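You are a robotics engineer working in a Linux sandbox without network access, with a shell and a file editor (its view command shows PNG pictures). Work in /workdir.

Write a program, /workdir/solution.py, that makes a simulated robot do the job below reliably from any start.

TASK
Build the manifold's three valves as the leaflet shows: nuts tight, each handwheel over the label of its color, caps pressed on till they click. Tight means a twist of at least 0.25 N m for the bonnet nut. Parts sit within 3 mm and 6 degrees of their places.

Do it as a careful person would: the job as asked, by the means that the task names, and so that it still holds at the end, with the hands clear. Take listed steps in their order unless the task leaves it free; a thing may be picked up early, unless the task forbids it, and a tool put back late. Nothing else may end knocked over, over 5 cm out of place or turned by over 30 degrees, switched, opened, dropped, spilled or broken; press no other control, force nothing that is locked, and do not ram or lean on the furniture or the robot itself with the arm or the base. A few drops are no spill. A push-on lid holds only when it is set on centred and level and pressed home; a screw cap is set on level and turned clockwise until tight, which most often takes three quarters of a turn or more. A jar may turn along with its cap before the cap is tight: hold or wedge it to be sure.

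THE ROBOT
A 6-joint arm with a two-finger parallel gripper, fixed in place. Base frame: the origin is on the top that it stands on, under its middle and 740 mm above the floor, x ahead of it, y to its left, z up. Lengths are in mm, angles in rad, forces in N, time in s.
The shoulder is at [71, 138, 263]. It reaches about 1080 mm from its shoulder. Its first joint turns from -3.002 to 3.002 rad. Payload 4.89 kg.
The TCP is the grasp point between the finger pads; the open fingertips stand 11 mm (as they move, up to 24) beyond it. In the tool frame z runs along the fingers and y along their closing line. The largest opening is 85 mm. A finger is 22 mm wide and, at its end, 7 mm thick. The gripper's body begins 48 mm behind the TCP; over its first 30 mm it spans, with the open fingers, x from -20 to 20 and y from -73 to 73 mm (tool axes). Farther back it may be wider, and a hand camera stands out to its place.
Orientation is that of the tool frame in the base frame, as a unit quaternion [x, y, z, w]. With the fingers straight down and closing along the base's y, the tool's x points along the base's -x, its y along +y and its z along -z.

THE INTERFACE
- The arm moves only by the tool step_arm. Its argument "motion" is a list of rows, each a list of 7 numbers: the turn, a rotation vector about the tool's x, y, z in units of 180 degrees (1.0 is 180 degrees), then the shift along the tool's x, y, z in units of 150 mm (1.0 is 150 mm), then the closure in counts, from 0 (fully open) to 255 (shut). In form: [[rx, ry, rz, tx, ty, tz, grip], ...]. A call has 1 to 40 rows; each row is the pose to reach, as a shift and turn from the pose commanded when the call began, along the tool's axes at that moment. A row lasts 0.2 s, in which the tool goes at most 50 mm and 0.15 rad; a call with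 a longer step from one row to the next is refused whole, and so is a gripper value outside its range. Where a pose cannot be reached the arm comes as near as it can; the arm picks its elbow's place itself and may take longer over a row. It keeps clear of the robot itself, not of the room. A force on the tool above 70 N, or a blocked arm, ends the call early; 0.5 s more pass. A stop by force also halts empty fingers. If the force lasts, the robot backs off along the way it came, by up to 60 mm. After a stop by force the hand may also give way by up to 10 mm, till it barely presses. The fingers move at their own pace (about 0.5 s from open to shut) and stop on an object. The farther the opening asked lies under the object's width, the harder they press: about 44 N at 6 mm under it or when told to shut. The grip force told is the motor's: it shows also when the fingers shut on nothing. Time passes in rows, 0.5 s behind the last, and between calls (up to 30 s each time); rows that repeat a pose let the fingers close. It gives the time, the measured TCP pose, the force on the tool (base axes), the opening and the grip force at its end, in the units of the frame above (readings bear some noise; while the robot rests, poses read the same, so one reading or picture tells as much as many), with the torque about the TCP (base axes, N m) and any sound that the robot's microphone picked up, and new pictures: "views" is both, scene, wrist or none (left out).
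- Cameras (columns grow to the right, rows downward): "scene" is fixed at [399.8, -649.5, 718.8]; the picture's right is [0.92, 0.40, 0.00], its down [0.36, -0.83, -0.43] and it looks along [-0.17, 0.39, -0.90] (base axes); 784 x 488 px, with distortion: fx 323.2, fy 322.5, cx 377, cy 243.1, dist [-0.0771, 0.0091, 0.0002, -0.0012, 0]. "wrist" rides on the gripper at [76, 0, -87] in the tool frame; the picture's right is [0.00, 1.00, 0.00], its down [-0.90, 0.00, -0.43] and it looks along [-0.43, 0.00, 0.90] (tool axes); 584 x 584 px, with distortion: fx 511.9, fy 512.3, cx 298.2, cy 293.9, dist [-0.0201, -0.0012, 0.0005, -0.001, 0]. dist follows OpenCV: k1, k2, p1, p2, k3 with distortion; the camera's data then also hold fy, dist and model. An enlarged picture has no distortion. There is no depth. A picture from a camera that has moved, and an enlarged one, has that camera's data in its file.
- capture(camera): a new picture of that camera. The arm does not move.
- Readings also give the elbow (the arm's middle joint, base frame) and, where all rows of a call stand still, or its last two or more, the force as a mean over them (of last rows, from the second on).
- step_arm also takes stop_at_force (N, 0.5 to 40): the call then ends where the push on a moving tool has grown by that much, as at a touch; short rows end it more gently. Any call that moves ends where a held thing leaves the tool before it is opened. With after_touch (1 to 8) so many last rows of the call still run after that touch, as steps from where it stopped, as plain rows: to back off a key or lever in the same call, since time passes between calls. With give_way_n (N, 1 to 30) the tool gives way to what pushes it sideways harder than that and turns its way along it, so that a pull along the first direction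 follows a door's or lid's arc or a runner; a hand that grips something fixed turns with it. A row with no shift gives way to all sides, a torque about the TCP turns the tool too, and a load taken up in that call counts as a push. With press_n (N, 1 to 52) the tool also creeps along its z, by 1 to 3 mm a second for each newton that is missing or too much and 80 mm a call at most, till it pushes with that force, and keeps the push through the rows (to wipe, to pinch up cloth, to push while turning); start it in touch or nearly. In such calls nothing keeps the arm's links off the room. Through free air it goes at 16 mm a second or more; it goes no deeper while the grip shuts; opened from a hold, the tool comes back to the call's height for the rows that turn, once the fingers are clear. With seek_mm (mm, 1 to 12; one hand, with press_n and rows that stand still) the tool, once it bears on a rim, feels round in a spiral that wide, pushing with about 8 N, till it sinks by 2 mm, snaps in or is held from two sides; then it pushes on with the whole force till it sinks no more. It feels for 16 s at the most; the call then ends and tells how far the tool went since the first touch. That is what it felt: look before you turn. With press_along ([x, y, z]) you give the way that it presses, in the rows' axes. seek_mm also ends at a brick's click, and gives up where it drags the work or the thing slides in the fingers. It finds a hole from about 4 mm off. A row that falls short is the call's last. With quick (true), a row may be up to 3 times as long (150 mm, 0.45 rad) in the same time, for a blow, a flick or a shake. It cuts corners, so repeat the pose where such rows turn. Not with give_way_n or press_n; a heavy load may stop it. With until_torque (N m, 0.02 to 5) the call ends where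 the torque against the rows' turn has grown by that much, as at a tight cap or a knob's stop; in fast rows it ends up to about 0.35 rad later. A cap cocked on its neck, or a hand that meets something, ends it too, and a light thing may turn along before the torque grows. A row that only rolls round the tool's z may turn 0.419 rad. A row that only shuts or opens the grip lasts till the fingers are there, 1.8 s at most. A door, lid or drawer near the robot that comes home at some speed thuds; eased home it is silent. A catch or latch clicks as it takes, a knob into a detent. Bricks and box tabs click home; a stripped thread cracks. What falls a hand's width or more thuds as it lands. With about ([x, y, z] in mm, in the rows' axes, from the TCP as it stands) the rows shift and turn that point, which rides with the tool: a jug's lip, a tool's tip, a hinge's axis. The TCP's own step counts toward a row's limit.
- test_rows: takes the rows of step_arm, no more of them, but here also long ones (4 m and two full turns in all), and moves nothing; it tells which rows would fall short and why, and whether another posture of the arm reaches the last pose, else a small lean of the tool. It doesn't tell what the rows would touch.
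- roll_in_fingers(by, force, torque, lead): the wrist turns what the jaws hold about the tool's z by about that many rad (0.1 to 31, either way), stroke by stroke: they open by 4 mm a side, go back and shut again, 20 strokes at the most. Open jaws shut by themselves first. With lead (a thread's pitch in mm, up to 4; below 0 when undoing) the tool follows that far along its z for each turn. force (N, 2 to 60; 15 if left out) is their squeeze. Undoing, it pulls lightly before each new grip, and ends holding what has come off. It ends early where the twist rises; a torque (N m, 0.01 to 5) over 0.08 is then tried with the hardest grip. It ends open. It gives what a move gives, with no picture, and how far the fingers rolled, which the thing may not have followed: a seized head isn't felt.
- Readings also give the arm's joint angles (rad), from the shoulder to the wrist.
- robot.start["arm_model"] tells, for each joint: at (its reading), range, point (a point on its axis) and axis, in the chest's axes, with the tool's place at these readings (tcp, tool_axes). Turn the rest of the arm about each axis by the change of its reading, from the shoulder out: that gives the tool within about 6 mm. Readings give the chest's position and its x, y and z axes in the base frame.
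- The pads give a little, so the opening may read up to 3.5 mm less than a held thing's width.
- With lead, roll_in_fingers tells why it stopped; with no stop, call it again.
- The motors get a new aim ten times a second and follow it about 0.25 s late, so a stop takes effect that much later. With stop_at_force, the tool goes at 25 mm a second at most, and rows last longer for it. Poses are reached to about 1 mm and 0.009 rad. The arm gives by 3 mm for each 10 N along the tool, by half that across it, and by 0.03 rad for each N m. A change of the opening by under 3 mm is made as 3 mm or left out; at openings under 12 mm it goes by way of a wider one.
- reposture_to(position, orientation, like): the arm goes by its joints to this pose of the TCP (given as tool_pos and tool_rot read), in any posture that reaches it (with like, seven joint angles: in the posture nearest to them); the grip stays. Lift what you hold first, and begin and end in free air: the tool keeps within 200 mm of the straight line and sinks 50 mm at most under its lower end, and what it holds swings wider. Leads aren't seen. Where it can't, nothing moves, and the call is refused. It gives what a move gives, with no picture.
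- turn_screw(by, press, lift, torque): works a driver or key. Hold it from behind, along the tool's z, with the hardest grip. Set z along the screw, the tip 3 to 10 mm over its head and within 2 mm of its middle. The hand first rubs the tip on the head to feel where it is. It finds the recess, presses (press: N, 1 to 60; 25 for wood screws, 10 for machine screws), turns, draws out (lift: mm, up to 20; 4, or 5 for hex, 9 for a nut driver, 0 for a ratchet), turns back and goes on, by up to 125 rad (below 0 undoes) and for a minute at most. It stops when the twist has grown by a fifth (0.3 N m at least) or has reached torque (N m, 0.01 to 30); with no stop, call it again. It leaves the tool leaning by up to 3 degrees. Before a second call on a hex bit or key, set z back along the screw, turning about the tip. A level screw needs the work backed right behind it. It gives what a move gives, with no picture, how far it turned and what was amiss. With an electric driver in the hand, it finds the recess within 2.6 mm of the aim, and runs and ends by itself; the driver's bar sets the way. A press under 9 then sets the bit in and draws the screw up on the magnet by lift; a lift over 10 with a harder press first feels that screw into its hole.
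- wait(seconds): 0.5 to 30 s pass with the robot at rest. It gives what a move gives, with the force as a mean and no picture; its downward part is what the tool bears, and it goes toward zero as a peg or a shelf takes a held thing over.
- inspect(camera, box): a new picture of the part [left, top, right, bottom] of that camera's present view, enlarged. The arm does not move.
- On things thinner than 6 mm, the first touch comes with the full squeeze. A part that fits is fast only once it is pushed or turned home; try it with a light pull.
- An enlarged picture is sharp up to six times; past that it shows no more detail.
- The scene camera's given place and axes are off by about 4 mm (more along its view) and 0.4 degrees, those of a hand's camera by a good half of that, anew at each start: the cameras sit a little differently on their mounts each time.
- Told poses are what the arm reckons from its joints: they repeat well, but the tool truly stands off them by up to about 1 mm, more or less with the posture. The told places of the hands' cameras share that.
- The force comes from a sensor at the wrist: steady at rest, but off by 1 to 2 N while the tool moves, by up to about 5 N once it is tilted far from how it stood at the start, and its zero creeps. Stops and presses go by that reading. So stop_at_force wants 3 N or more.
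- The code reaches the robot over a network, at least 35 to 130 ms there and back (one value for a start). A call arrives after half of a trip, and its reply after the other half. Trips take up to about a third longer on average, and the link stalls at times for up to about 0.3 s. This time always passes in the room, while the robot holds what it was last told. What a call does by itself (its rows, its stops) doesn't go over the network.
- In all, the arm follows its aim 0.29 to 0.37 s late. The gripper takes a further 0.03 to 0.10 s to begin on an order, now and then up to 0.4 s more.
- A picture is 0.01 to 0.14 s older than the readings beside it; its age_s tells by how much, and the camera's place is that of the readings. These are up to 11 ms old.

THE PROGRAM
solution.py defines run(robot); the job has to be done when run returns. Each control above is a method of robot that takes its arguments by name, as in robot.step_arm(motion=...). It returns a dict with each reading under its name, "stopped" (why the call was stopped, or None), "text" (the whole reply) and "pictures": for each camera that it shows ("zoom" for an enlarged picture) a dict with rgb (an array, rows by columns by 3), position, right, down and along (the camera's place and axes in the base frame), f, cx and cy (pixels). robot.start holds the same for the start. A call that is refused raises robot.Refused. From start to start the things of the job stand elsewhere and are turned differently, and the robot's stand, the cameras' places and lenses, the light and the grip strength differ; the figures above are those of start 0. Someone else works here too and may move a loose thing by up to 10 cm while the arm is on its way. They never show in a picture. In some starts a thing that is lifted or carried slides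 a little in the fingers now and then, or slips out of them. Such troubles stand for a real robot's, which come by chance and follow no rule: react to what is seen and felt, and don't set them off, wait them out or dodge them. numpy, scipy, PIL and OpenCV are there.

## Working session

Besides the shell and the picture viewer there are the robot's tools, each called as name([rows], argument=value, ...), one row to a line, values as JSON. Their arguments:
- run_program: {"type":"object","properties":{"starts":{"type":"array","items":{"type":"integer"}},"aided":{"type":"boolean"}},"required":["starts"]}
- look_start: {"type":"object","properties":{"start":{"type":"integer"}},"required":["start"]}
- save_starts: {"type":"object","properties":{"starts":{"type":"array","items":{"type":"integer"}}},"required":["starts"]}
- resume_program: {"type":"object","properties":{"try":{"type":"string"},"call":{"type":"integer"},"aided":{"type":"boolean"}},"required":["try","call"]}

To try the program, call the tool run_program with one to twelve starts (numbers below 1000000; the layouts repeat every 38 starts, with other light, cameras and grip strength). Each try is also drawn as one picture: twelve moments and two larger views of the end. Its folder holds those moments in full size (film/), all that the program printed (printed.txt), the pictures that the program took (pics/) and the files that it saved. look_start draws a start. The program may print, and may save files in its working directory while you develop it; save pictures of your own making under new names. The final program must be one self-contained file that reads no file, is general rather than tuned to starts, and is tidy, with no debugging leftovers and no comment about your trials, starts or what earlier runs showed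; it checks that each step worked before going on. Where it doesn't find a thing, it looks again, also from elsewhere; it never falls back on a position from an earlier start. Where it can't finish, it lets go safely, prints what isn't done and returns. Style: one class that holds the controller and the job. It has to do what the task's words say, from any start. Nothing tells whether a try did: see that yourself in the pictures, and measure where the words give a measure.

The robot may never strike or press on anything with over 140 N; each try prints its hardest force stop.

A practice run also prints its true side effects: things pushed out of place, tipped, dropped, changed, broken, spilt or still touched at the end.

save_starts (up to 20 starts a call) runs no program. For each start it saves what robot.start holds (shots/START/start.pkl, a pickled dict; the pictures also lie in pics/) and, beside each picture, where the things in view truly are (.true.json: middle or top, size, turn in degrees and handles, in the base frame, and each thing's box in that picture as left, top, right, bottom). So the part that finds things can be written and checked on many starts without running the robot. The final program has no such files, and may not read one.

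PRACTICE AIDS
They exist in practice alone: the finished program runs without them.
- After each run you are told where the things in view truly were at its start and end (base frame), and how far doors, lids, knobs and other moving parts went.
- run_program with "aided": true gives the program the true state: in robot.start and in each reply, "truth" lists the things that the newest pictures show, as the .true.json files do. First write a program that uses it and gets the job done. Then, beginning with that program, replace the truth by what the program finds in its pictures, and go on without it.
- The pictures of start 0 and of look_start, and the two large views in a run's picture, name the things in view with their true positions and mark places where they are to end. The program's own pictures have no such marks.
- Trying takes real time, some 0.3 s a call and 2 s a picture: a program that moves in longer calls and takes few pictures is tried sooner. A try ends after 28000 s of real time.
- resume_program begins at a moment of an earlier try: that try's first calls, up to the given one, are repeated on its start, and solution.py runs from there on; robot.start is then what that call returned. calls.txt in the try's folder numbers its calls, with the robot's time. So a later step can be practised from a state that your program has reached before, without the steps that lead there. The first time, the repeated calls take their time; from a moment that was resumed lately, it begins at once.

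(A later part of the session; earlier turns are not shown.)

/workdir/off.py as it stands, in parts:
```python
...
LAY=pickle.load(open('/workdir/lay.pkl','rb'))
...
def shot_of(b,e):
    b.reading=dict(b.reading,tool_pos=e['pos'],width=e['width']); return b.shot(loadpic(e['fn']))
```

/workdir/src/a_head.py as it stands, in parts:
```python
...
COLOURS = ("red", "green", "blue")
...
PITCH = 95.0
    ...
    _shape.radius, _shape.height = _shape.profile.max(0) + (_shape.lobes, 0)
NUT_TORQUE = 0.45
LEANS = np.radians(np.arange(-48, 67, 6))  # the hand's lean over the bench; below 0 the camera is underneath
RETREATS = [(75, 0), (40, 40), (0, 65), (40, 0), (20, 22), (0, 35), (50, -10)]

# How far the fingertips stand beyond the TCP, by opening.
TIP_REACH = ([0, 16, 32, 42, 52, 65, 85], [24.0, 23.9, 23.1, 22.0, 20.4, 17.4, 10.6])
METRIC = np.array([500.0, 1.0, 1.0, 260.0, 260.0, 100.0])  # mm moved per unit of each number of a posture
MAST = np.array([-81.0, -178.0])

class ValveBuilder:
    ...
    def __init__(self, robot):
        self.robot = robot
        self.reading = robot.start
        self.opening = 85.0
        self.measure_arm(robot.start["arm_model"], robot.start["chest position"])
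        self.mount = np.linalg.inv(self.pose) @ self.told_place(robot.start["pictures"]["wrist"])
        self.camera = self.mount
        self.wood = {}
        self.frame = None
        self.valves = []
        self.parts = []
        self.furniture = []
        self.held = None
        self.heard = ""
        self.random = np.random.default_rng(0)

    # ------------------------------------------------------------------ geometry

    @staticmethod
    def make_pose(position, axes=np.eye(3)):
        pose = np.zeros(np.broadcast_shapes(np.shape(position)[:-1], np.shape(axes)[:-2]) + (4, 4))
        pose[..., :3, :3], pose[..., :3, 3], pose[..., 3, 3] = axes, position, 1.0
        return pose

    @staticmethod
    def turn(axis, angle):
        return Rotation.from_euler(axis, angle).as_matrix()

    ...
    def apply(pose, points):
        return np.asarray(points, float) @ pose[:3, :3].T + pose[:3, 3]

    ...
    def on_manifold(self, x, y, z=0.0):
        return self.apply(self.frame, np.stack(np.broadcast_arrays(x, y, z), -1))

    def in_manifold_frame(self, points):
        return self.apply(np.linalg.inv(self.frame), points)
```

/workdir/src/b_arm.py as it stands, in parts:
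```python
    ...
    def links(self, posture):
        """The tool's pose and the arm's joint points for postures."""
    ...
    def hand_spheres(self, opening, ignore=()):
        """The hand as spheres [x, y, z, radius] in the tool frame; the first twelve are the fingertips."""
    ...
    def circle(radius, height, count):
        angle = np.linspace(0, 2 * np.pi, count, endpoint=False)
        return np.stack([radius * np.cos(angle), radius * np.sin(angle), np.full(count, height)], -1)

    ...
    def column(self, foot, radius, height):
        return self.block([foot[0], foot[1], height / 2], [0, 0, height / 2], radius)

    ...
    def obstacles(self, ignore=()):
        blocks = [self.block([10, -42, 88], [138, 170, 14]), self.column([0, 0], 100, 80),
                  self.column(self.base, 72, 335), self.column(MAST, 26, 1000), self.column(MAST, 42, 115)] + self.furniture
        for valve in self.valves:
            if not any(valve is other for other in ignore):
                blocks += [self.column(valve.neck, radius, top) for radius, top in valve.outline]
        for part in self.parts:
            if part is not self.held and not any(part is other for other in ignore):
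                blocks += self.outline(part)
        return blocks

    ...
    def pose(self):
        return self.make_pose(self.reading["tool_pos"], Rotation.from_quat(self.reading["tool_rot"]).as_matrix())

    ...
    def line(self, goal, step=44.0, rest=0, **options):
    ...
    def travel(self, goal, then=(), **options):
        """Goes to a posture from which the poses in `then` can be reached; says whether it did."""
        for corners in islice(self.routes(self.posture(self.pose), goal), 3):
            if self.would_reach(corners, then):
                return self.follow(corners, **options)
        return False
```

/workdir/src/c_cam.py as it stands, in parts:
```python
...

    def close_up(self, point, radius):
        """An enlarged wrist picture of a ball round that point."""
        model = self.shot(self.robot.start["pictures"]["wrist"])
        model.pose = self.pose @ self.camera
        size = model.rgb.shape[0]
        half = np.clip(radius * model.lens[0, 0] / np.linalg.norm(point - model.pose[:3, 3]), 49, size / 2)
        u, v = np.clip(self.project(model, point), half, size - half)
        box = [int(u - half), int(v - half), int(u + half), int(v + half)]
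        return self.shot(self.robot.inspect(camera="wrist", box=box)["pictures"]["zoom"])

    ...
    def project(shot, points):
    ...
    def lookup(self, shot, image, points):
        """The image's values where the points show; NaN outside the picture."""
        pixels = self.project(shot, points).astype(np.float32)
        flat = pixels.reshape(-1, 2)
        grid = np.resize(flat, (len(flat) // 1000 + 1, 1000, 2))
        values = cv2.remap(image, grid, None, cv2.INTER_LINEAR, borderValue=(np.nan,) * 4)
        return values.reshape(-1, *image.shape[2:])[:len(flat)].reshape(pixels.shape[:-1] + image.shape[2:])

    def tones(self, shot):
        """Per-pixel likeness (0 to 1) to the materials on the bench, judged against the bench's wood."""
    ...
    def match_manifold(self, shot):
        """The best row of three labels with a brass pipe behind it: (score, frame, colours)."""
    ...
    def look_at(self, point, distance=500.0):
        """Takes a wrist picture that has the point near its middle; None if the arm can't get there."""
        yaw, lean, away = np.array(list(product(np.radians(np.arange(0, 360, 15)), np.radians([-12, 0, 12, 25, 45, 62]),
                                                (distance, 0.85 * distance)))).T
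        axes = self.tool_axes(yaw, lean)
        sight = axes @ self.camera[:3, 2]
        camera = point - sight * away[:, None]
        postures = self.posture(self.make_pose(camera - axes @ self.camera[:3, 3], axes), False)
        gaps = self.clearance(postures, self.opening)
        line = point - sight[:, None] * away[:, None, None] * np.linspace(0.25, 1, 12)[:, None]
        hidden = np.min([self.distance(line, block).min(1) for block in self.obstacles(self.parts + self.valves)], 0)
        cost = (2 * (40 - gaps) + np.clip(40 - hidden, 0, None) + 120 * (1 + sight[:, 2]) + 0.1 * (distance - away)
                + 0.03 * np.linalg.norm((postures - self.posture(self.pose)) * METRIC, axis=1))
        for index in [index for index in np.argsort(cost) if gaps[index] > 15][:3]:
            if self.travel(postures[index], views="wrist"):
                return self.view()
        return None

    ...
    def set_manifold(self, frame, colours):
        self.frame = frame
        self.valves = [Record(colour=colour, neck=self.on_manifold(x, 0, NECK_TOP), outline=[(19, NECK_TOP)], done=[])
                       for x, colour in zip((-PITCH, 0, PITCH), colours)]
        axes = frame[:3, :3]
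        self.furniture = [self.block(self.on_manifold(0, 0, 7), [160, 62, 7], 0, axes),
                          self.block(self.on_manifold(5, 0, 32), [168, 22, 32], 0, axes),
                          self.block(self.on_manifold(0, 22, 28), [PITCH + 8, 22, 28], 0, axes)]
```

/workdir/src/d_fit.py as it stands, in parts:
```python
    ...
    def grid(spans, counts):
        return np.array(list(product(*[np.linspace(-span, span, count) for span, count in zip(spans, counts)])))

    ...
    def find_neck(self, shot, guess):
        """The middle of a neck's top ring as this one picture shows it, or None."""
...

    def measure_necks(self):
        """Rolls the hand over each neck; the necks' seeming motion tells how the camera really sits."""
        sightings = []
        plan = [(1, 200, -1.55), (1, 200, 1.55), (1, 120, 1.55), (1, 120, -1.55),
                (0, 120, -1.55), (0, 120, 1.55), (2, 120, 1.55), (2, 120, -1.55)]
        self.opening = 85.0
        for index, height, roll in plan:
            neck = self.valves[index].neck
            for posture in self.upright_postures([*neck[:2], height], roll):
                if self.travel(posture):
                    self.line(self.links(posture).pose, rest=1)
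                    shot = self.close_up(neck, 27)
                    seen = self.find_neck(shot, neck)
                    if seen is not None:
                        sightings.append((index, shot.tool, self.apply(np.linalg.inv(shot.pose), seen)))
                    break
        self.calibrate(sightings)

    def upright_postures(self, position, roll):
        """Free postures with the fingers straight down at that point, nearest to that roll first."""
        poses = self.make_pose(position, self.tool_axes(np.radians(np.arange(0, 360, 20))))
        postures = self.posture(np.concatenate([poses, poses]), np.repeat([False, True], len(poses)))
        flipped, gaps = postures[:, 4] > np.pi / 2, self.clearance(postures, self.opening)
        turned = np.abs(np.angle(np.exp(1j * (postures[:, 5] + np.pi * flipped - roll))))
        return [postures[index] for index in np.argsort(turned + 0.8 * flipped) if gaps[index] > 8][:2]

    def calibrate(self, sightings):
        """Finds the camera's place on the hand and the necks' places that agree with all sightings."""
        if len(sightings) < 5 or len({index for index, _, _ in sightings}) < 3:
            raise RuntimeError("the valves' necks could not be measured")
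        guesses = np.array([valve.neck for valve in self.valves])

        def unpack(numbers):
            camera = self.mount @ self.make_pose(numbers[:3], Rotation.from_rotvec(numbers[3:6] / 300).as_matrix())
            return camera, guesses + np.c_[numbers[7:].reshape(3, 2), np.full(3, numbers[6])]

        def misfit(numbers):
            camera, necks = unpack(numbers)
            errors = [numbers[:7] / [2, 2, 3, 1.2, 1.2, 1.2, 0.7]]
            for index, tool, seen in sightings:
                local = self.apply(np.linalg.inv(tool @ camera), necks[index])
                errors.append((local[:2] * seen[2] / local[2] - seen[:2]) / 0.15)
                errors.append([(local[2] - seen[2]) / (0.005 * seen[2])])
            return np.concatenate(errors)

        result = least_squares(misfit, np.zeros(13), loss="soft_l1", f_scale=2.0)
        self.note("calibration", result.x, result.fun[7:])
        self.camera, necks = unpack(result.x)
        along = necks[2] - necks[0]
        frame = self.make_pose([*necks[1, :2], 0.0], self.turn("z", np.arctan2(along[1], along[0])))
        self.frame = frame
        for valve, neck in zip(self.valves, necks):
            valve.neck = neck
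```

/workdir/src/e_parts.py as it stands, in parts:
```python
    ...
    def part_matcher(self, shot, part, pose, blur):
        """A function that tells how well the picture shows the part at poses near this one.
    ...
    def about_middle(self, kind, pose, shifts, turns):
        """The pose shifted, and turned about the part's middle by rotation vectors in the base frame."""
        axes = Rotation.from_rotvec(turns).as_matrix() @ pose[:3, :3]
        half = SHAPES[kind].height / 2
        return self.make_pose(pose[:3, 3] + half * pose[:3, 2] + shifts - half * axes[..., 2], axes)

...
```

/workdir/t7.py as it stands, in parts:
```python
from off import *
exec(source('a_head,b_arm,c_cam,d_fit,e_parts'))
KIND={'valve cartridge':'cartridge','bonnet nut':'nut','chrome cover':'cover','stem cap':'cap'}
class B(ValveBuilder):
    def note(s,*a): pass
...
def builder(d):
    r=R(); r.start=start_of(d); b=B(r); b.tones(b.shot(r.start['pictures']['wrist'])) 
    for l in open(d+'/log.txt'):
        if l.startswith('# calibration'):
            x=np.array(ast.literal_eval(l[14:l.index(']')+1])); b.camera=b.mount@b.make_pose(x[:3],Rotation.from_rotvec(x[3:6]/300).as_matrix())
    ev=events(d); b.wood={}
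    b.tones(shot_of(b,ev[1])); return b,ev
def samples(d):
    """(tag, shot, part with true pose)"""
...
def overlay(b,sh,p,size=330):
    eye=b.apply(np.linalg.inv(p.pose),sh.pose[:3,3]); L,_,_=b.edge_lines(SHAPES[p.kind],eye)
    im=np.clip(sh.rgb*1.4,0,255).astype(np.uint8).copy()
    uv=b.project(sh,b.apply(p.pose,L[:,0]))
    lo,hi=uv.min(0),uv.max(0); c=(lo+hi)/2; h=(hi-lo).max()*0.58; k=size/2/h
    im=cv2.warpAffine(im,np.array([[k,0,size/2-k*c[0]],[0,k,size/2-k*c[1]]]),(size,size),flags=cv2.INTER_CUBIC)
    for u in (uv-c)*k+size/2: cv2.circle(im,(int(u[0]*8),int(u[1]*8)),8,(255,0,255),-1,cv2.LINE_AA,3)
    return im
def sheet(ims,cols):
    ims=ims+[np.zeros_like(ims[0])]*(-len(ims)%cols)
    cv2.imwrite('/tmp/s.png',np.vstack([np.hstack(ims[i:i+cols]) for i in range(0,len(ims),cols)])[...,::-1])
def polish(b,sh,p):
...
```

View /tmp/s.png

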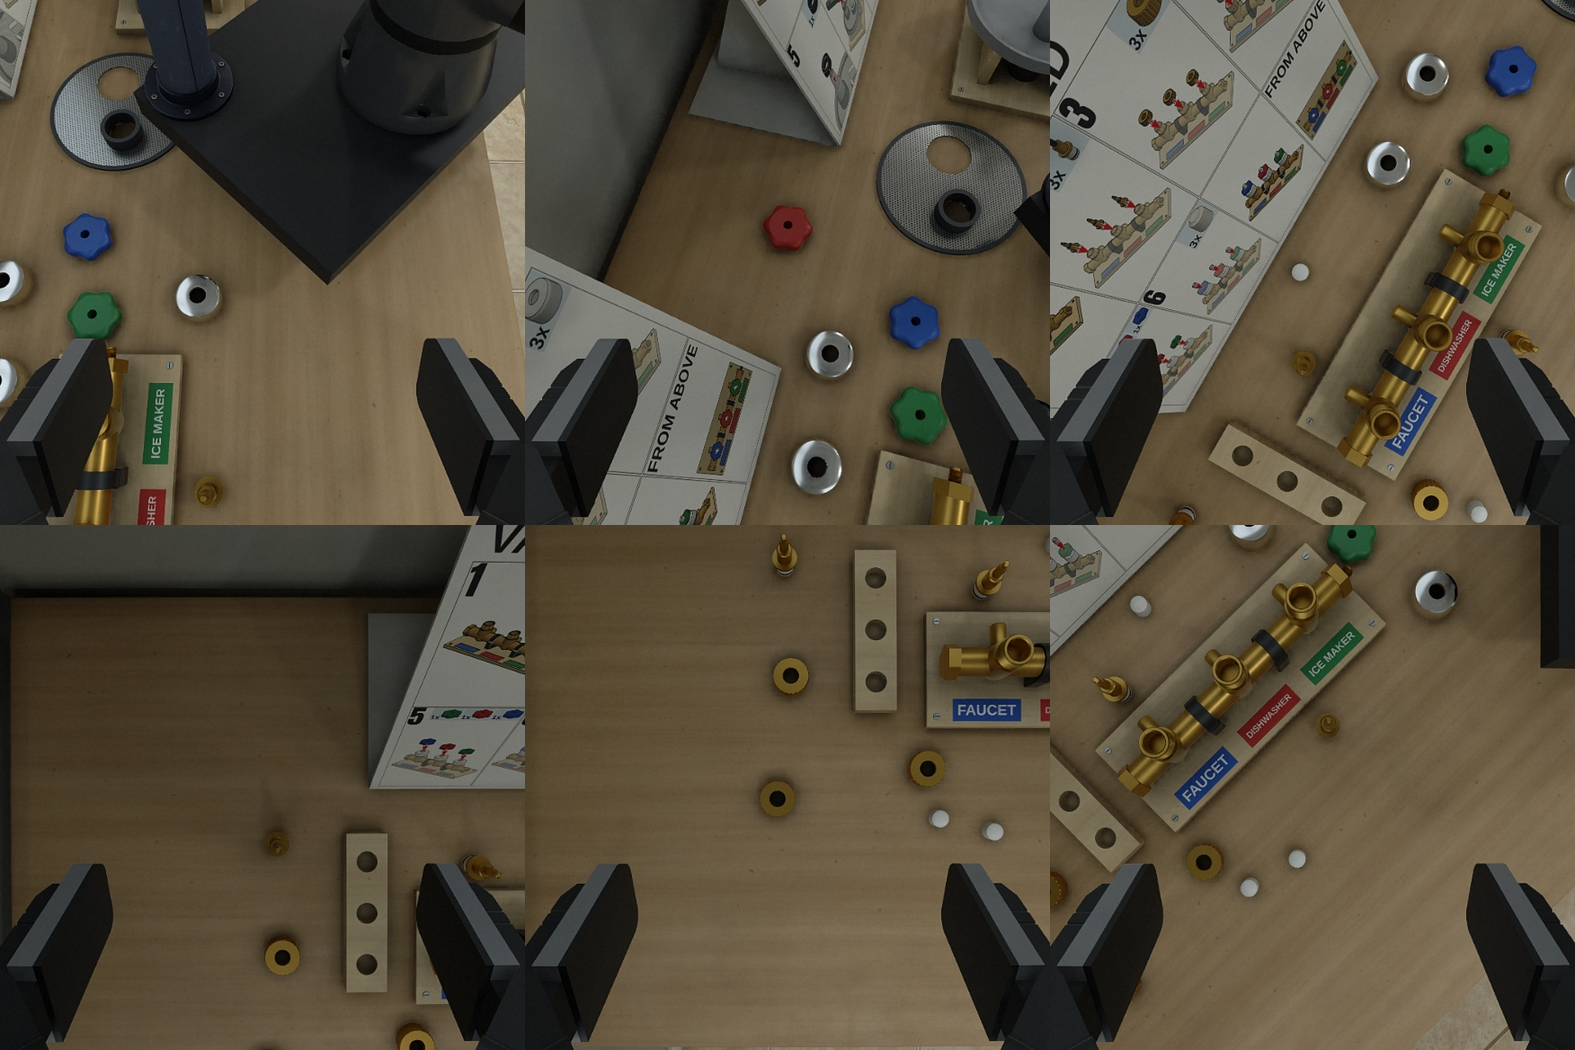

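```bash
cd /workdir && cat > t12.py <<'EOF'
from t7 import *
import sys
def survey_shots(d):
    b,ev=builder(d); b.camera=b.mount
    wide=[]
    for e in ev:
        if 'zoom' in e['fn']: break
        wide.append(shot_of(b,e))
    for sh in wide:
        sc,fr,col=b.match_manifold(sh)
        if sc>0.7: b.set_manifold(fr,col); break
    return b,wide,ev
def handmask(b,sh):
    m=np.zeros(sh.rgb.shape[:2],np.uint8)
    S=b.hand_spheres(sh.opening); P=b.apply(sh.tool,S[:,:3]); loc=b.apply(np.linalg.inv(sh.pose),P)
    for uv,r,l in zip(b.project(sh,P),S[:,3],loc):
        if l[2]>45: cv2.circle(m,(int(uv[0]),int(uv[1])),int(sh.lens[0,0]*(r+2)/l[2]),1,-1)
    return m
if __name__=='__main__':
    ims=[]
    for d in sys.argv[1:]:
        b,wide,ev=survey_shots(d)
        X,Y=np.meshgrid(np.arange(-750,900,3.),np.arange(520,-480,-3.)); P=b.on_manifold(X,Y)
        W=np.full(X.shape,np.nan); C=np.zeros(X.shape+(3,)); best=np.full(X.shape,-1.0)
        for sh in wide:
            b.tones(sh); r=b.ramp
            wood=r(-np.abs(sh.warm-0.03),-0.2,-0.13)*r(-np.abs(sh.cool+0.04),-0.26,-0.18)*r(sh.light,-1.6,-1.3)
            wood[handmask(b,sh)>0]=np.nan
            w=b.lookup(sh,wood,P); W=np.fmax(W,w)
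            c=b.lookup(sh,sh.rgb,P); q=np.nan_to_num(w,nan=-9)*0.3+1-np.linalg.norm(P-sh.pose[:3,3],axis=-1)/1500
            u=q>best; C[u]=c[u]; best[u]=q[u]
        ims+=[np.clip(C*1.5,0,255).astype(np.uint8),np.where(np.isnan(W)[...,None],[0,0,120],W[...,None]*255).astype(np.uint8)]
    sheet(ims,2)
EOF
python3 t12.py runs/018_start3 runs/018_start6 runs/018_start15 runs/018_start17
```

```text
(no output)
```

View /tmp/s.png

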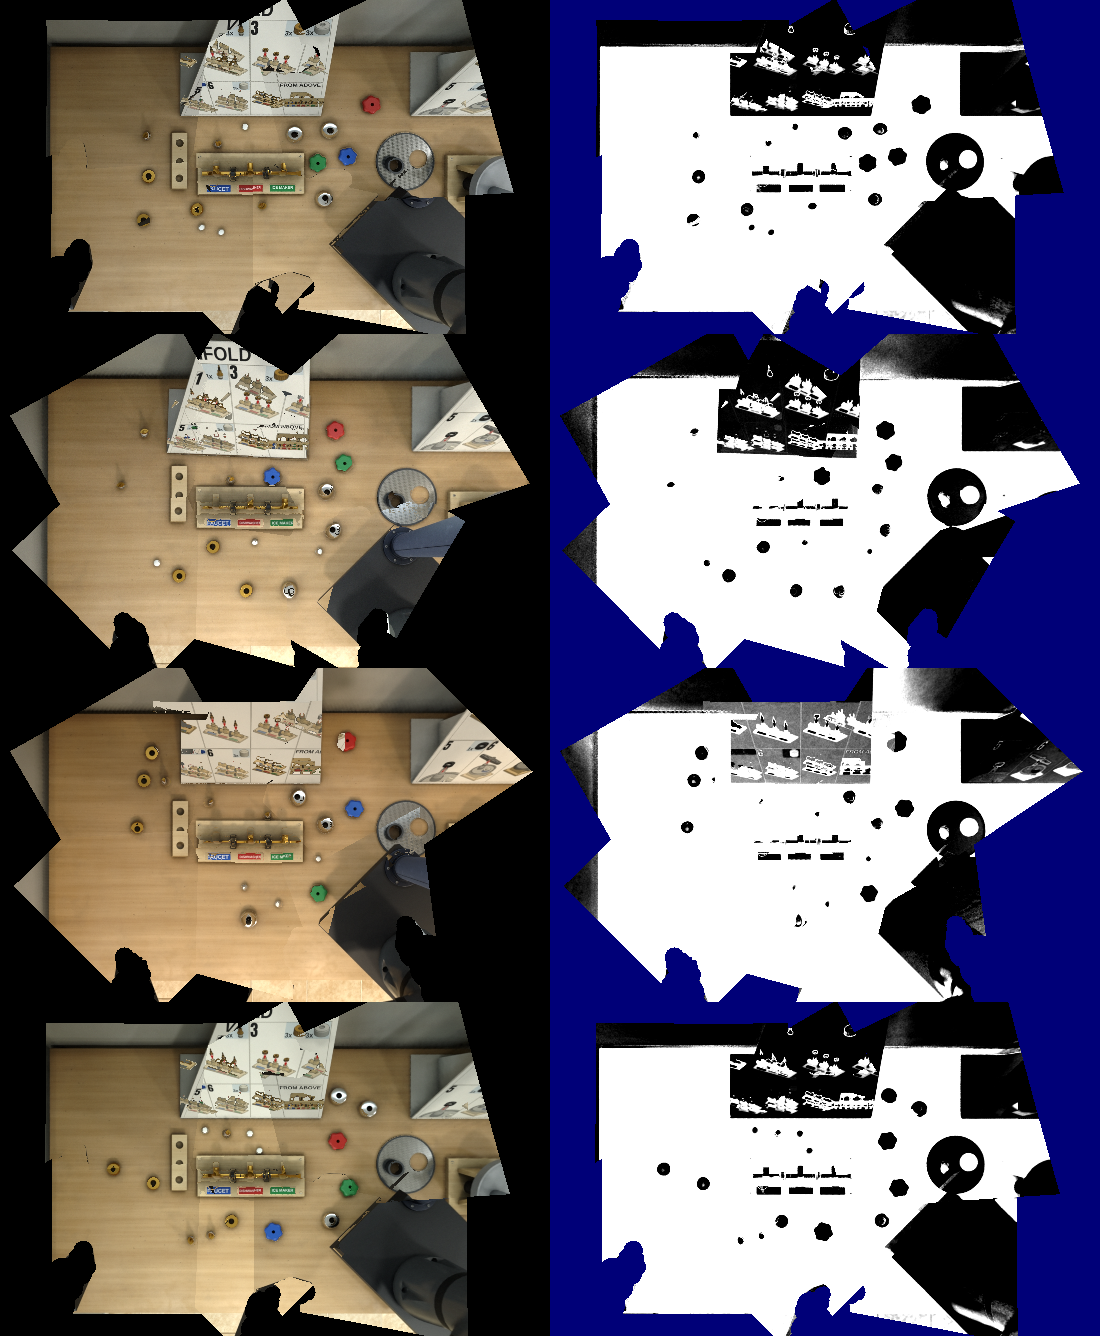

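```bash
cd /workdir && cat > t13.py <<'EOF'
from t7 import *
ims=[]
for d in ['runs/018_start3','runs/018_start9','runs/018_start15']:
    seen=set()
    for b,tag,sh,p,e in samples(d):
        if tag=='hold' and p.kind not in seen:
            seen.add(p.kind); ims.append(cv2.resize(np.clip(sh.rgb*1.3,0,255).astype(np.uint8),(320,320),interpolation=cv2.INTER_AREA))
    ims+=[np.zeros_like(ims[0])]*(-len(ims)%5)
sheet(ims,5)
EOF
python3 t13.py
```

```text
(no output)
```

View /tmp/s.png

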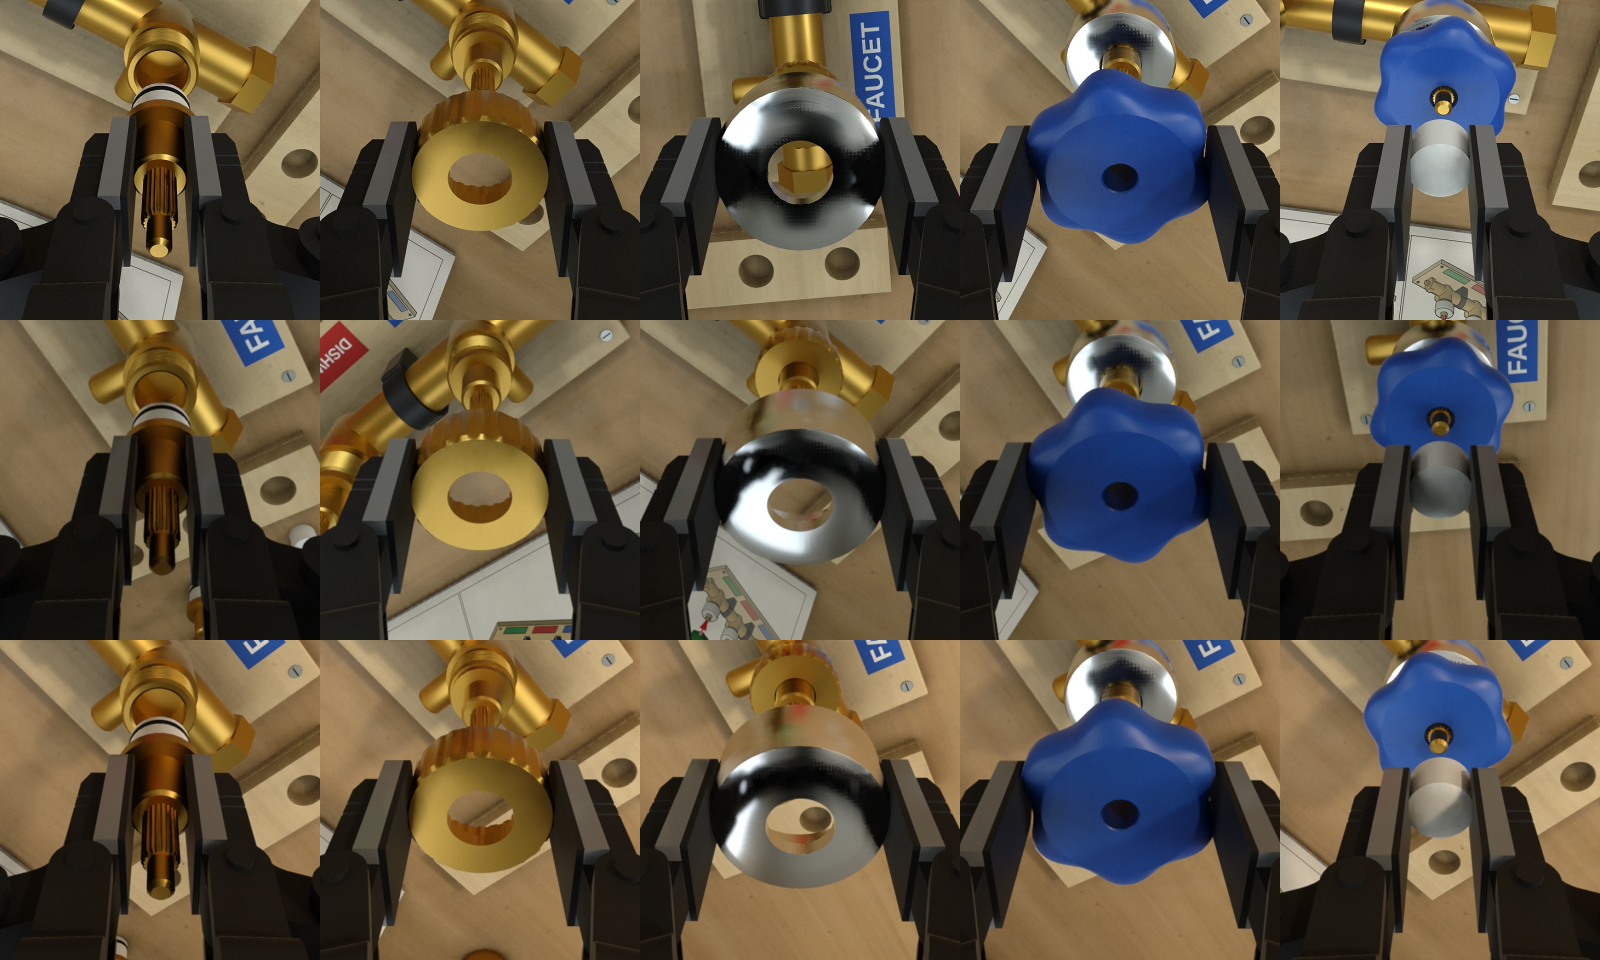

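```bash
cd /workdir && cat > t13.py <<'EOF'
from t7 import *
ims=[]
for d in ['runs/018_start3','runs/018_start9','runs/018_start15','runs/018_start8','runs/021_start2','runs/021_start13','runs/022_start3']:
    n=0
    for b,tag,sh,p,e in samples(d):
        if tag!='hold' and p.kind=='cap' and (n<1 and p.tilt<5 or p.tilt>150 and n<4):
            n+=1; polish(b,sh,p); o=overlay(b,sh,p,260); ims.append(o)
            import copy
            q=copy.copy(p); q.pose=b.about_middle('cap',p.pose,0,np.array([np.pi,0,0])); polish(b,sh,q); ims.append(overlay(b,sh,q,260))
            print(d[5:],p.tilt,[np.round(np.ravel(b.part_matcher(sh,x,x.pose,0.25)(x.pose[None],True)).tolist()+[b.part_matcher(sh,x,x.pose,0.25)(x.pose[None])[0]],2) for x in (p,q)])
sheet(ims[:24],6)
EOF
python3 t13.py
```

```text
018_start3 0 [array([0.86, 0.87, 0.  , 0.98]), array([0.56, 0.87, 0.  , 0.9 ])]
018_start9 0 [array([0.84, 0.91, 0.  , 0.99]), array([0.54, 0.91, 0.  , 0.91])]
018_start15 0 [array([0.84, 0.81, 0.  , 0.92]), array([0.55, 0.8 , 0.  , 0.85])]
018_start8 0 [array([0.84, 0.9 , 0.  , 0.98]), array([0.54, 0.91, 0.  , 0.91])]
021_start2 0 [array([0.79, 0.69, 0.  , 0.79]), array([0.57, 0.68, 0.  , 0.76])]
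021_start2 180 [array([0.79, 1.  , 0.  , 1.28]), array([0.86, 0.99, 0.  , 1.05])]
021_start2 180 [array([0.58, 0.65, 0.  , 0.75]), array([0.79, 0.67, 0.  , 0.78])]
022_start3 0 [array([0.82, 0.85, 0.  , 0.9 ]), array([0.58, 0.83, 0.  , 0.86])]
022_start3 180 [array([0.77, 0.99, 0.  , 1.33]), array([0.87, 0.99, 0.  , 1.05])]
022_start3 180 [array([0.77, 0.63, 0.  , 0.92]), array([0.8 , 0.62, 0.  , 0.75])]
022_start3 180 [array([0.79, 1.  , 0.  , 1.29]), array([0.86, 1.  , 0.  , 1.06])]
```

View /tmp/s.png

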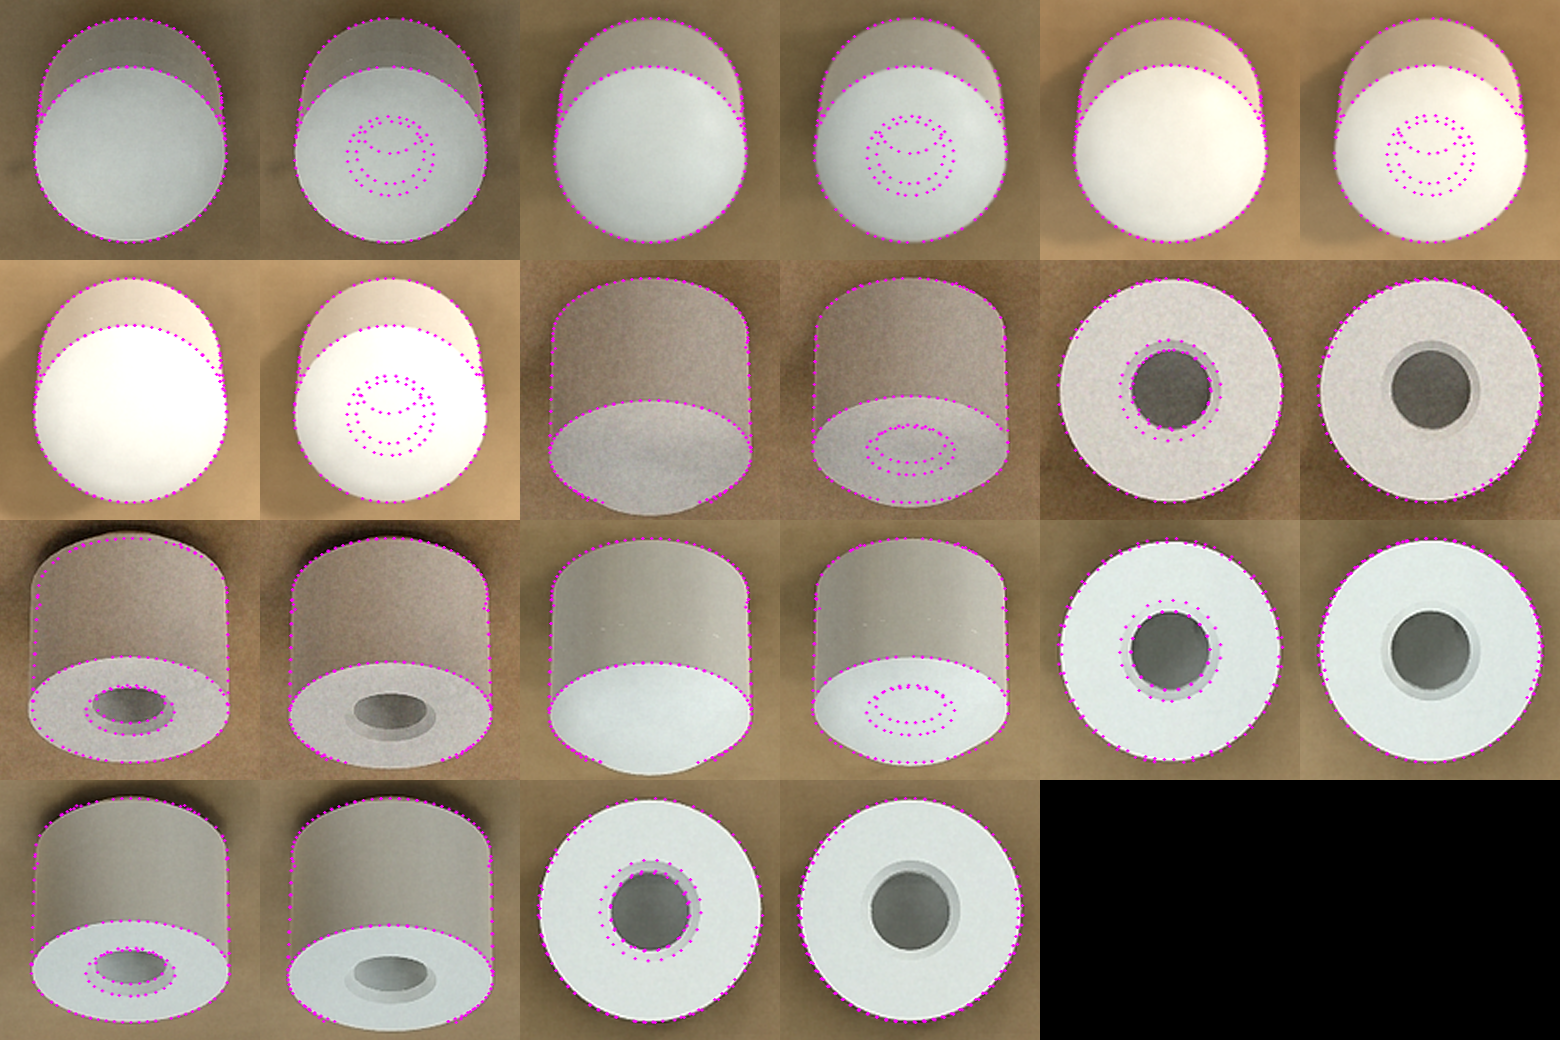

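```bash
cd /workdir && cp -r src src_v2 && python3 - <<'EOF'
import re
def sub(fn,a,b,cnt=1):
    s=open(fn).read(); assert a in s,(fn,a); open(fn,'w').write(s.replace(a,b,cnt))
sub('src/a_head.py','''        self.furniture = []
''','''        self.floors, self.furniture, self.limits = [], [], []
''')
sub('src/a_head.py','''NUT_TORQUE = 0.45
''','''NUT_TORQUE = 0.45
TONES = {"brass": ("nut", "cartridge"), "grey": ("cover", "cap"), **{colour: ("wheel",) for colour in COLOURS}}

# A leaflet is a folded card: half its width and depth, and its ridge as (back from its middle, height).
CARD, RIDGE = (211.0, 96.0), (52.0, 267.0)
HOLDER, HOLDER_HOLES = (23.0, 86.0, 9.0), (-56.0, 0.0, 56.0)
LOOKS = ((260, -150), (320, 190), (0, 130), (-320, 170), (-300, -130), (-20, -140))  # round the manifold
''')
sub('src/b_arm.py','''        blocks = [self.block([10, -42, 88], [138, 170, 14]), self.column([0, 0], 100, 80),
                  self.column(self.base, 72, 335), self.column(MAST, 26, 1000), self.column(MAST, 42, 115)] + self.furniture
        for valve''','''        return self.floors + self.limits + self.solids(ignore)

    def solids(self, ignore=()):
        """What stands up from the bench and may hide a part."""
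        blocks = [self.block([10, -42, 88], [138, 170, 14]), self.column([0, 0], 100, 80), self.column(self.base, 72, 335),
                  self.column(MAST, 26, 1000), self.column(MAST, 42, 115)] + self.furniture
        if self.frame is not None:
            blocks += [self.by_manifold((5, 0, 32), (168, 22, 32)), self.by_manifold((0, 22, 28), (PITCH + 8, 22, 28))]
        for valve''')
sub('src/b_arm.py','''    @staticmethod
    def distance(''','''    def by_manifold(self, centre, half):
        return self.block(self.on_manifold(*centre), half, 0.0, self.frame[:3, :3])

    @staticmethod
    def distance(''')
sub('src/c_cam.py','for block in self.obstacles(self.parts + self.valves)], 0)','for block in self.solids(self.parts + self.valves)], 0)')
s=open('src/c_cam.py').read()
i=s.index('        axes = frame[:3, :3]\n        self.furniture')
open('src/c_cam.py','w').write(s[:i])
s=open('src/d_fit.py').read()
i=s.index('    def measure_necks')
s=s[:i]+'''    def measure_necks(self):
        """Rolls the hand over each neck; the necks' seeming motion tells how the camera really sits."""
        sightings = []
        plan = [(1, 210, -1.55), (1, 210, 1.55), (1, 120, 1.55), (1, 120, -1.55),
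                (0, 120, -1.55), (0, 120, 1.55), (2, 120, 1.55), (2, 120, -1.55)]
        for below, height, roll in plan:
            postures = self.upright_postures([*self.valves[below].neck[:2], height], roll)
            posture = next((posture for posture in postures if self.travel(posture)), None)
            if posture is None:
                continue
            self.line(self.links(posture).pose, rest=1)
            for index, valve in enumerate(self.valves):
                if index == below or height > 200 and np.abs(self.project(self.lens_now(), valve.neck) - 292).max() < 262:
                    shot = self.close_up(valve.neck, 27)
                    seen = self.find_neck(shot, valve.neck)
                    if seen is not None:
                        sightings.append((index, shot.tool, self.apply(np.linalg.inv(shot.pose), seen)))
        self.calibrate(sightings)

'''+s[s.index('    def upright_postures'):]
s=s.replace('''            errors = [numbers[:7] / [2, 2, 3, 1.2, 1.2, 1.2, 0.7]]
''','''            errors = [numbers[:7] / [2, 2, 4, 1.3, 1.3, 1.3, 0.5], (necks[0] + necks[2] - 2 * necks[1])[:2] / 0.3,
                      [(np.linalg.norm(necks[2] - necks[0]) - 2 * PITCH) / 0.15]]
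''').replace('(0.005 * seen[2])','(0.015 * seen[2])')
s=s.replace('''        frame = self.make_pose([*necks[1, :2], 0.0], self.turn("z", np.arctan2(along[1], along[0])))
        self.frame = frame
''','''        self.frame = self.make_pose([*necks[1, :2], 0.0], self.turn("z", np.arctan2(along[1], along[0])))
''')
s=s.replace('''        self.camera, necks = unpack(result.x)
''','''        self.camera, necks = unpack(result.x)
        self.note("necks", necks)
''')
open('src/d_fit.py','w').write(s)
sub('src/c_cam.py','''    def close_up(self, point, radius):
        """An enlarged wrist picture of a ball round that point."""
        model = self.shot(self.robot.start["pictures"]["wrist"])
        model.pose = self.pose @ self.camera
''','''    def lens_now(self):
        """The wrist camera's model where the arm stands."""
        model = self.shot(self.robot.start["pictures"]["wrist"])
        model.pose = self.pose @ self.camera
        return model

    def close_up(self, point, radius):
        """An enlarged wrist picture of a ball round that point."""
        model = self.lens_now()
''')
EOF
cat > src/e_room.py <<'EOF'

    # ------------------------------------------------------------------ the room

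    def look_round(self):
        """Pictures of the whole bench, taken from high up while the room behind the manifold is still unknown."""
        self.limits = [self.by_manifold((0, 560, 145), (1500, 500, 145)), self.by_manifold((0, 860, 700), (1500, 500, 700)),
                       self.by_manifold((0, 0, 75), (1500, 1500, 75))]
        shots = [self.look_at(self.on_manifold(x, y)) for x, y in LOOKS]
        return [shot for shot in shots if shot is not None]

    def covered(self, shot, blocks):
        """Where the picture shows the hand or one of the blocks."""
        mask = np.zeros(shot.rgb.shape[:2], np.uint8)
        bodies = [self.apply(shot.tool, sphere[:3] + (sphere[3] + 2) * self.grid((0.7, 0.7, 0.7), (2, 2, 2)))
                  for sphere in self.hand_spheres(shot.opening) if sphere[2] > -70]
        for block in blocks:
            corners = self.grid(block.half, np.clip(block.half // 12, 2, 20).astype(int))
            bodies.append(self.apply(block.pose, (corners[:, None] + self.circle(block.rounding + 3, 0, 12)).reshape(-1, 3)))
        for points in bodies:
            points = points[(points - shot.pose[:3, 3]) @ shot.pose[:3, 2] > 15]
            if len(points):
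                cv2.fillConvexPoly(mask, cv2.convexHull(self.project(shot, points).astype(np.int32)), 1)
        return mask > 0

    def plan_views(self, shots, image, height):
        """Each shot's image as it would look from straight above, in the manifold's frame; NaN where hidden."""
        points = self.on_manifold(*np.meshgrid(PLAN, PLAN), height)
        views = []
        for shot in shots:
            self.tones(shot)
            shot.pose = shot.tool @ self.camera
            values = np.where(self.covered(shot, self.solids(self.parts)), np.float32(np.nan), image(shot))
            views.append(self.lookup(shot, values, points))
        return np.array(views)

    def find_border(self, views, outline, allowed, limit):
        """The pose in the manifold's frame at which the views are most clearly higher inside the outline than outside.

        The outline is [x, y, outward x, outward y] for each of its points. Returns the pose and the mean contrast.
        """
        x, y = np.meshgrid(PLAN, PLAN)
        tried = np.argwhere(allowed(x, y))
        best = (-np.inf, None)
        for yaw in np.radians(np.arange(-8, 8.1, 1)):
            point, out = (np.reshape(outline, (-1, 2, 2)) @ self.turn("z", yaw)[:2, :2].T).transpose(1, 0, 2)[..., ::-1]
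            inner, outer = (np.clip(tried[:, None] + np.round((point + side * out) / 3).astype(int), 0, len(PLAN) - 1)
                            for side in (-1, 1))
            contrast = views[:, inner[..., 0], inner[..., 1]] - views[:, outer[..., 0], outer[..., 1]]
            scores = np.nan_to_num(np.clip(contrast, -limit, limit)).mean(2).sum(0) / limit
            ties = tried[scores > scores.max() - 0.02 * abs(scores.max())].mean(0)
            pose = self.make_pose([*(PLAN[0] + 3 * ties[::-1]), 0], self.turn("z", yaw))
            best = max(best, (scores.max(), pose), key=lambda item: item[0])
        return best[1], best[0]

    def map_room(self, shots):
        """Measures the leaflets, the walls, the cartridge holder and whatever else lies on the bench."""
        self.furniture = []
        grey = np.fmin.reduce(self.plan_views(shots, lambda shot: shot.cool - shot.warm, 0.0), keepdims=True)
        wide, deep = CARD
        card = [(x, -deep, 0, -5) for x in np.linspace(10 - wide, wide - 10, 24)]
        card += [(side * wide, y, side * 5, 0) for side in (-1, 1) for y in np.linspace(8 - deep, deep - 8, 12)]
        cards = [self.find_border(grey, card, lambda x, y: (y > 190) & (y < 340) & (np.abs(x - middle) < 220), 0.15)
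                 for middle in (0, 660)]
        back = cards[0][0][1, 3] + deep
        rear = self.find_border(grey, [(x, 0, 0, -8) for x in range(-600, 601, 15)],
                                lambda x, y: (x == 0) & (y > back - 10) & (y < back + 200), 0.15)
        left = self.find_border(grey, [(0, y, 8, 0) for y in range(-300, 301, 15)],
                                lambda x, y: (y == 0) & (x < -470), 0.15)
        dark = self.plan_views(shots, lambda shot: -shot.light, 2 * HOLDER[2])
        holes = [(*(11 * out[:2] + (0, y)), *(4 * out[:2])) for y in HOLDER_HOLES for out in self.circle(1, 0, 8)]
        holder = self.find_border(dark, holes, lambda x, y: (np.abs(np.abs(x) - 260) < 80) & (np.abs(y) < 130), 0.4)
        self.found = cards + [rear, left, holder]
EOF
sed -i 's/^LOOKS = /PLAN = np.arange(-900.0, 901.0, 3.0)  # the cells of a plan of the bench\nLOOKS = /' src/a_head.py
sed -i "s/a_head,b_arm,c_cam,d_fit,e_parts'/a_head,b_arm,c_cam,d_fit,e_room,e_parts'/" t7.py
cat > t14.py <<'EOF'
from t12 import *
import time
for d in sys.argv[1:]:
    b,wide,ev=survey_shots(d); t=time.time(); b.map_room(wide)
    T=[x for x in LAY[int(d.split('start')[1])]] if 0 else [t_ for e in ev for t_ in (e['truth'] or []) if t_['name'] in('leaflet','cartridge holder')]
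    T={(x['name'][:4],)+tuple(b.in_manifold_frame(x['centre'])[:2].round().astype(int).tolist())+(round((x['yaw']-np.degrees(np.arctan2(b.frame[1,0],b.frame[0,0]))+45)%90-45),) for x in T}
    print(d[5:],'%.1fs'%(time.time()-t),' '.join('(%d %d %d|%.2f)'%(p[0,3],p[1,3],round(np.degrees(np.arctan2(p[1,0],p[0,0]))),q) for p,q in b.found),sorted(T))
EOF
python3 t14.py runs/018_start* runs/017_start{2,13}
```

```text
018_start1 0.9s (-13 267 0|0.98) (689 269 -1|0.60) (0 387 0|0.69) (-594 0 0|0.76) (-213 42 1|3.67) [('cart', -216, 42, 0), ('leaf', -14, 265, 0)]
018_start15 0.8s (0 267 0|0.97) (688 271 -1|0.63) (0 385 0|0.68) (-597 0 0|0.71) (-216 39 0|4.33) [('cart', -215, 40, 0), ('leaf', 0, 270, 0)]
018_start17 0.8s (-1 267 1|0.81) (688 263 -1|0.54) (0 388 0|0.71) (-607 0 -2|0.41) (-216 39 0|4.42) [('cart', -215, 39, 0), ('leaf', 0, 268, 0)]
018_start3 0.8s (-1 267 1|0.82) (687 266 -1|0.54) (0 387 0|0.73) (-604 0 -2|0.41) (-214 39 0|3.78) [('cart', -213, 41, 0), ('leaf', 2, 269, 0)]
018_start4 0.8s (-30 264 0|0.99) (688 269 -1|0.63) (0 386 0|0.68) (-597 0 0|0.71) (-214 42 1|3.73) [('cart', -216, 41, 0), ('leaf', -31, 260, 1)]
018_start5 0.8s (7 262 1|1.00) (691 272 0|0.48) (0 385 0|0.68) (-594 0 0|0.73) (-216 39 0|4.94) [('cart', -213, 39, 0), ('leaf', 10, 262, 1)]
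018_start6 0.7s (-39 253 -3|1.00) (694 262 -2|0.60) (0 382 0|0.68) (-603 0 0|0.71) (-217 41 0|3.99) [('cart', -217, 39, 0), ('leaf', -37, 247, -2)]
018_start7 0.7s (3 269 -1|0.96) (688 269 -1|0.63) (0 384 0|0.72) (-600 0 1|0.73) (-213 39 0|3.69) [('cart', -211, 43, 0), ('leaf', 5, 271, 0)]
018_start8 0.8s (3 270 0|0.94) (691 273 0|0.63) (0 384 0|0.72) (-606 0 -1|0.71) (-216 39 1|4.26) [('cart', -214, 39, 0), ('leaf', 2, 267, 0)]
018_start9 0.7s (-40 252 -2|0.94) (686 270 -1|0.63) (0 381 0|0.65) (-606 0 -1|0.68) (-216 37 0|3.34) [('cart', -215, 36, 0), ('leaf', -41, 249, -3)]
017_start2 0.8s (14 271 0|1.00) (694 267 -2|0.48) (0 393 0|0.74) (-597 0 0|0.73) (-214 40 0|4.99) [('cart', -212, 40, 0), ('leaf', 17, 267, 0)]
017_start13 0.8s (0 273 0|0.94) (687 273 -1|0.62) (0 382 0|0.71) (-603 0 0|0.71) (-216 36 0|3.46) [('cart', -213, 35, 0), ('leaf', 2, 264, 0)]
```

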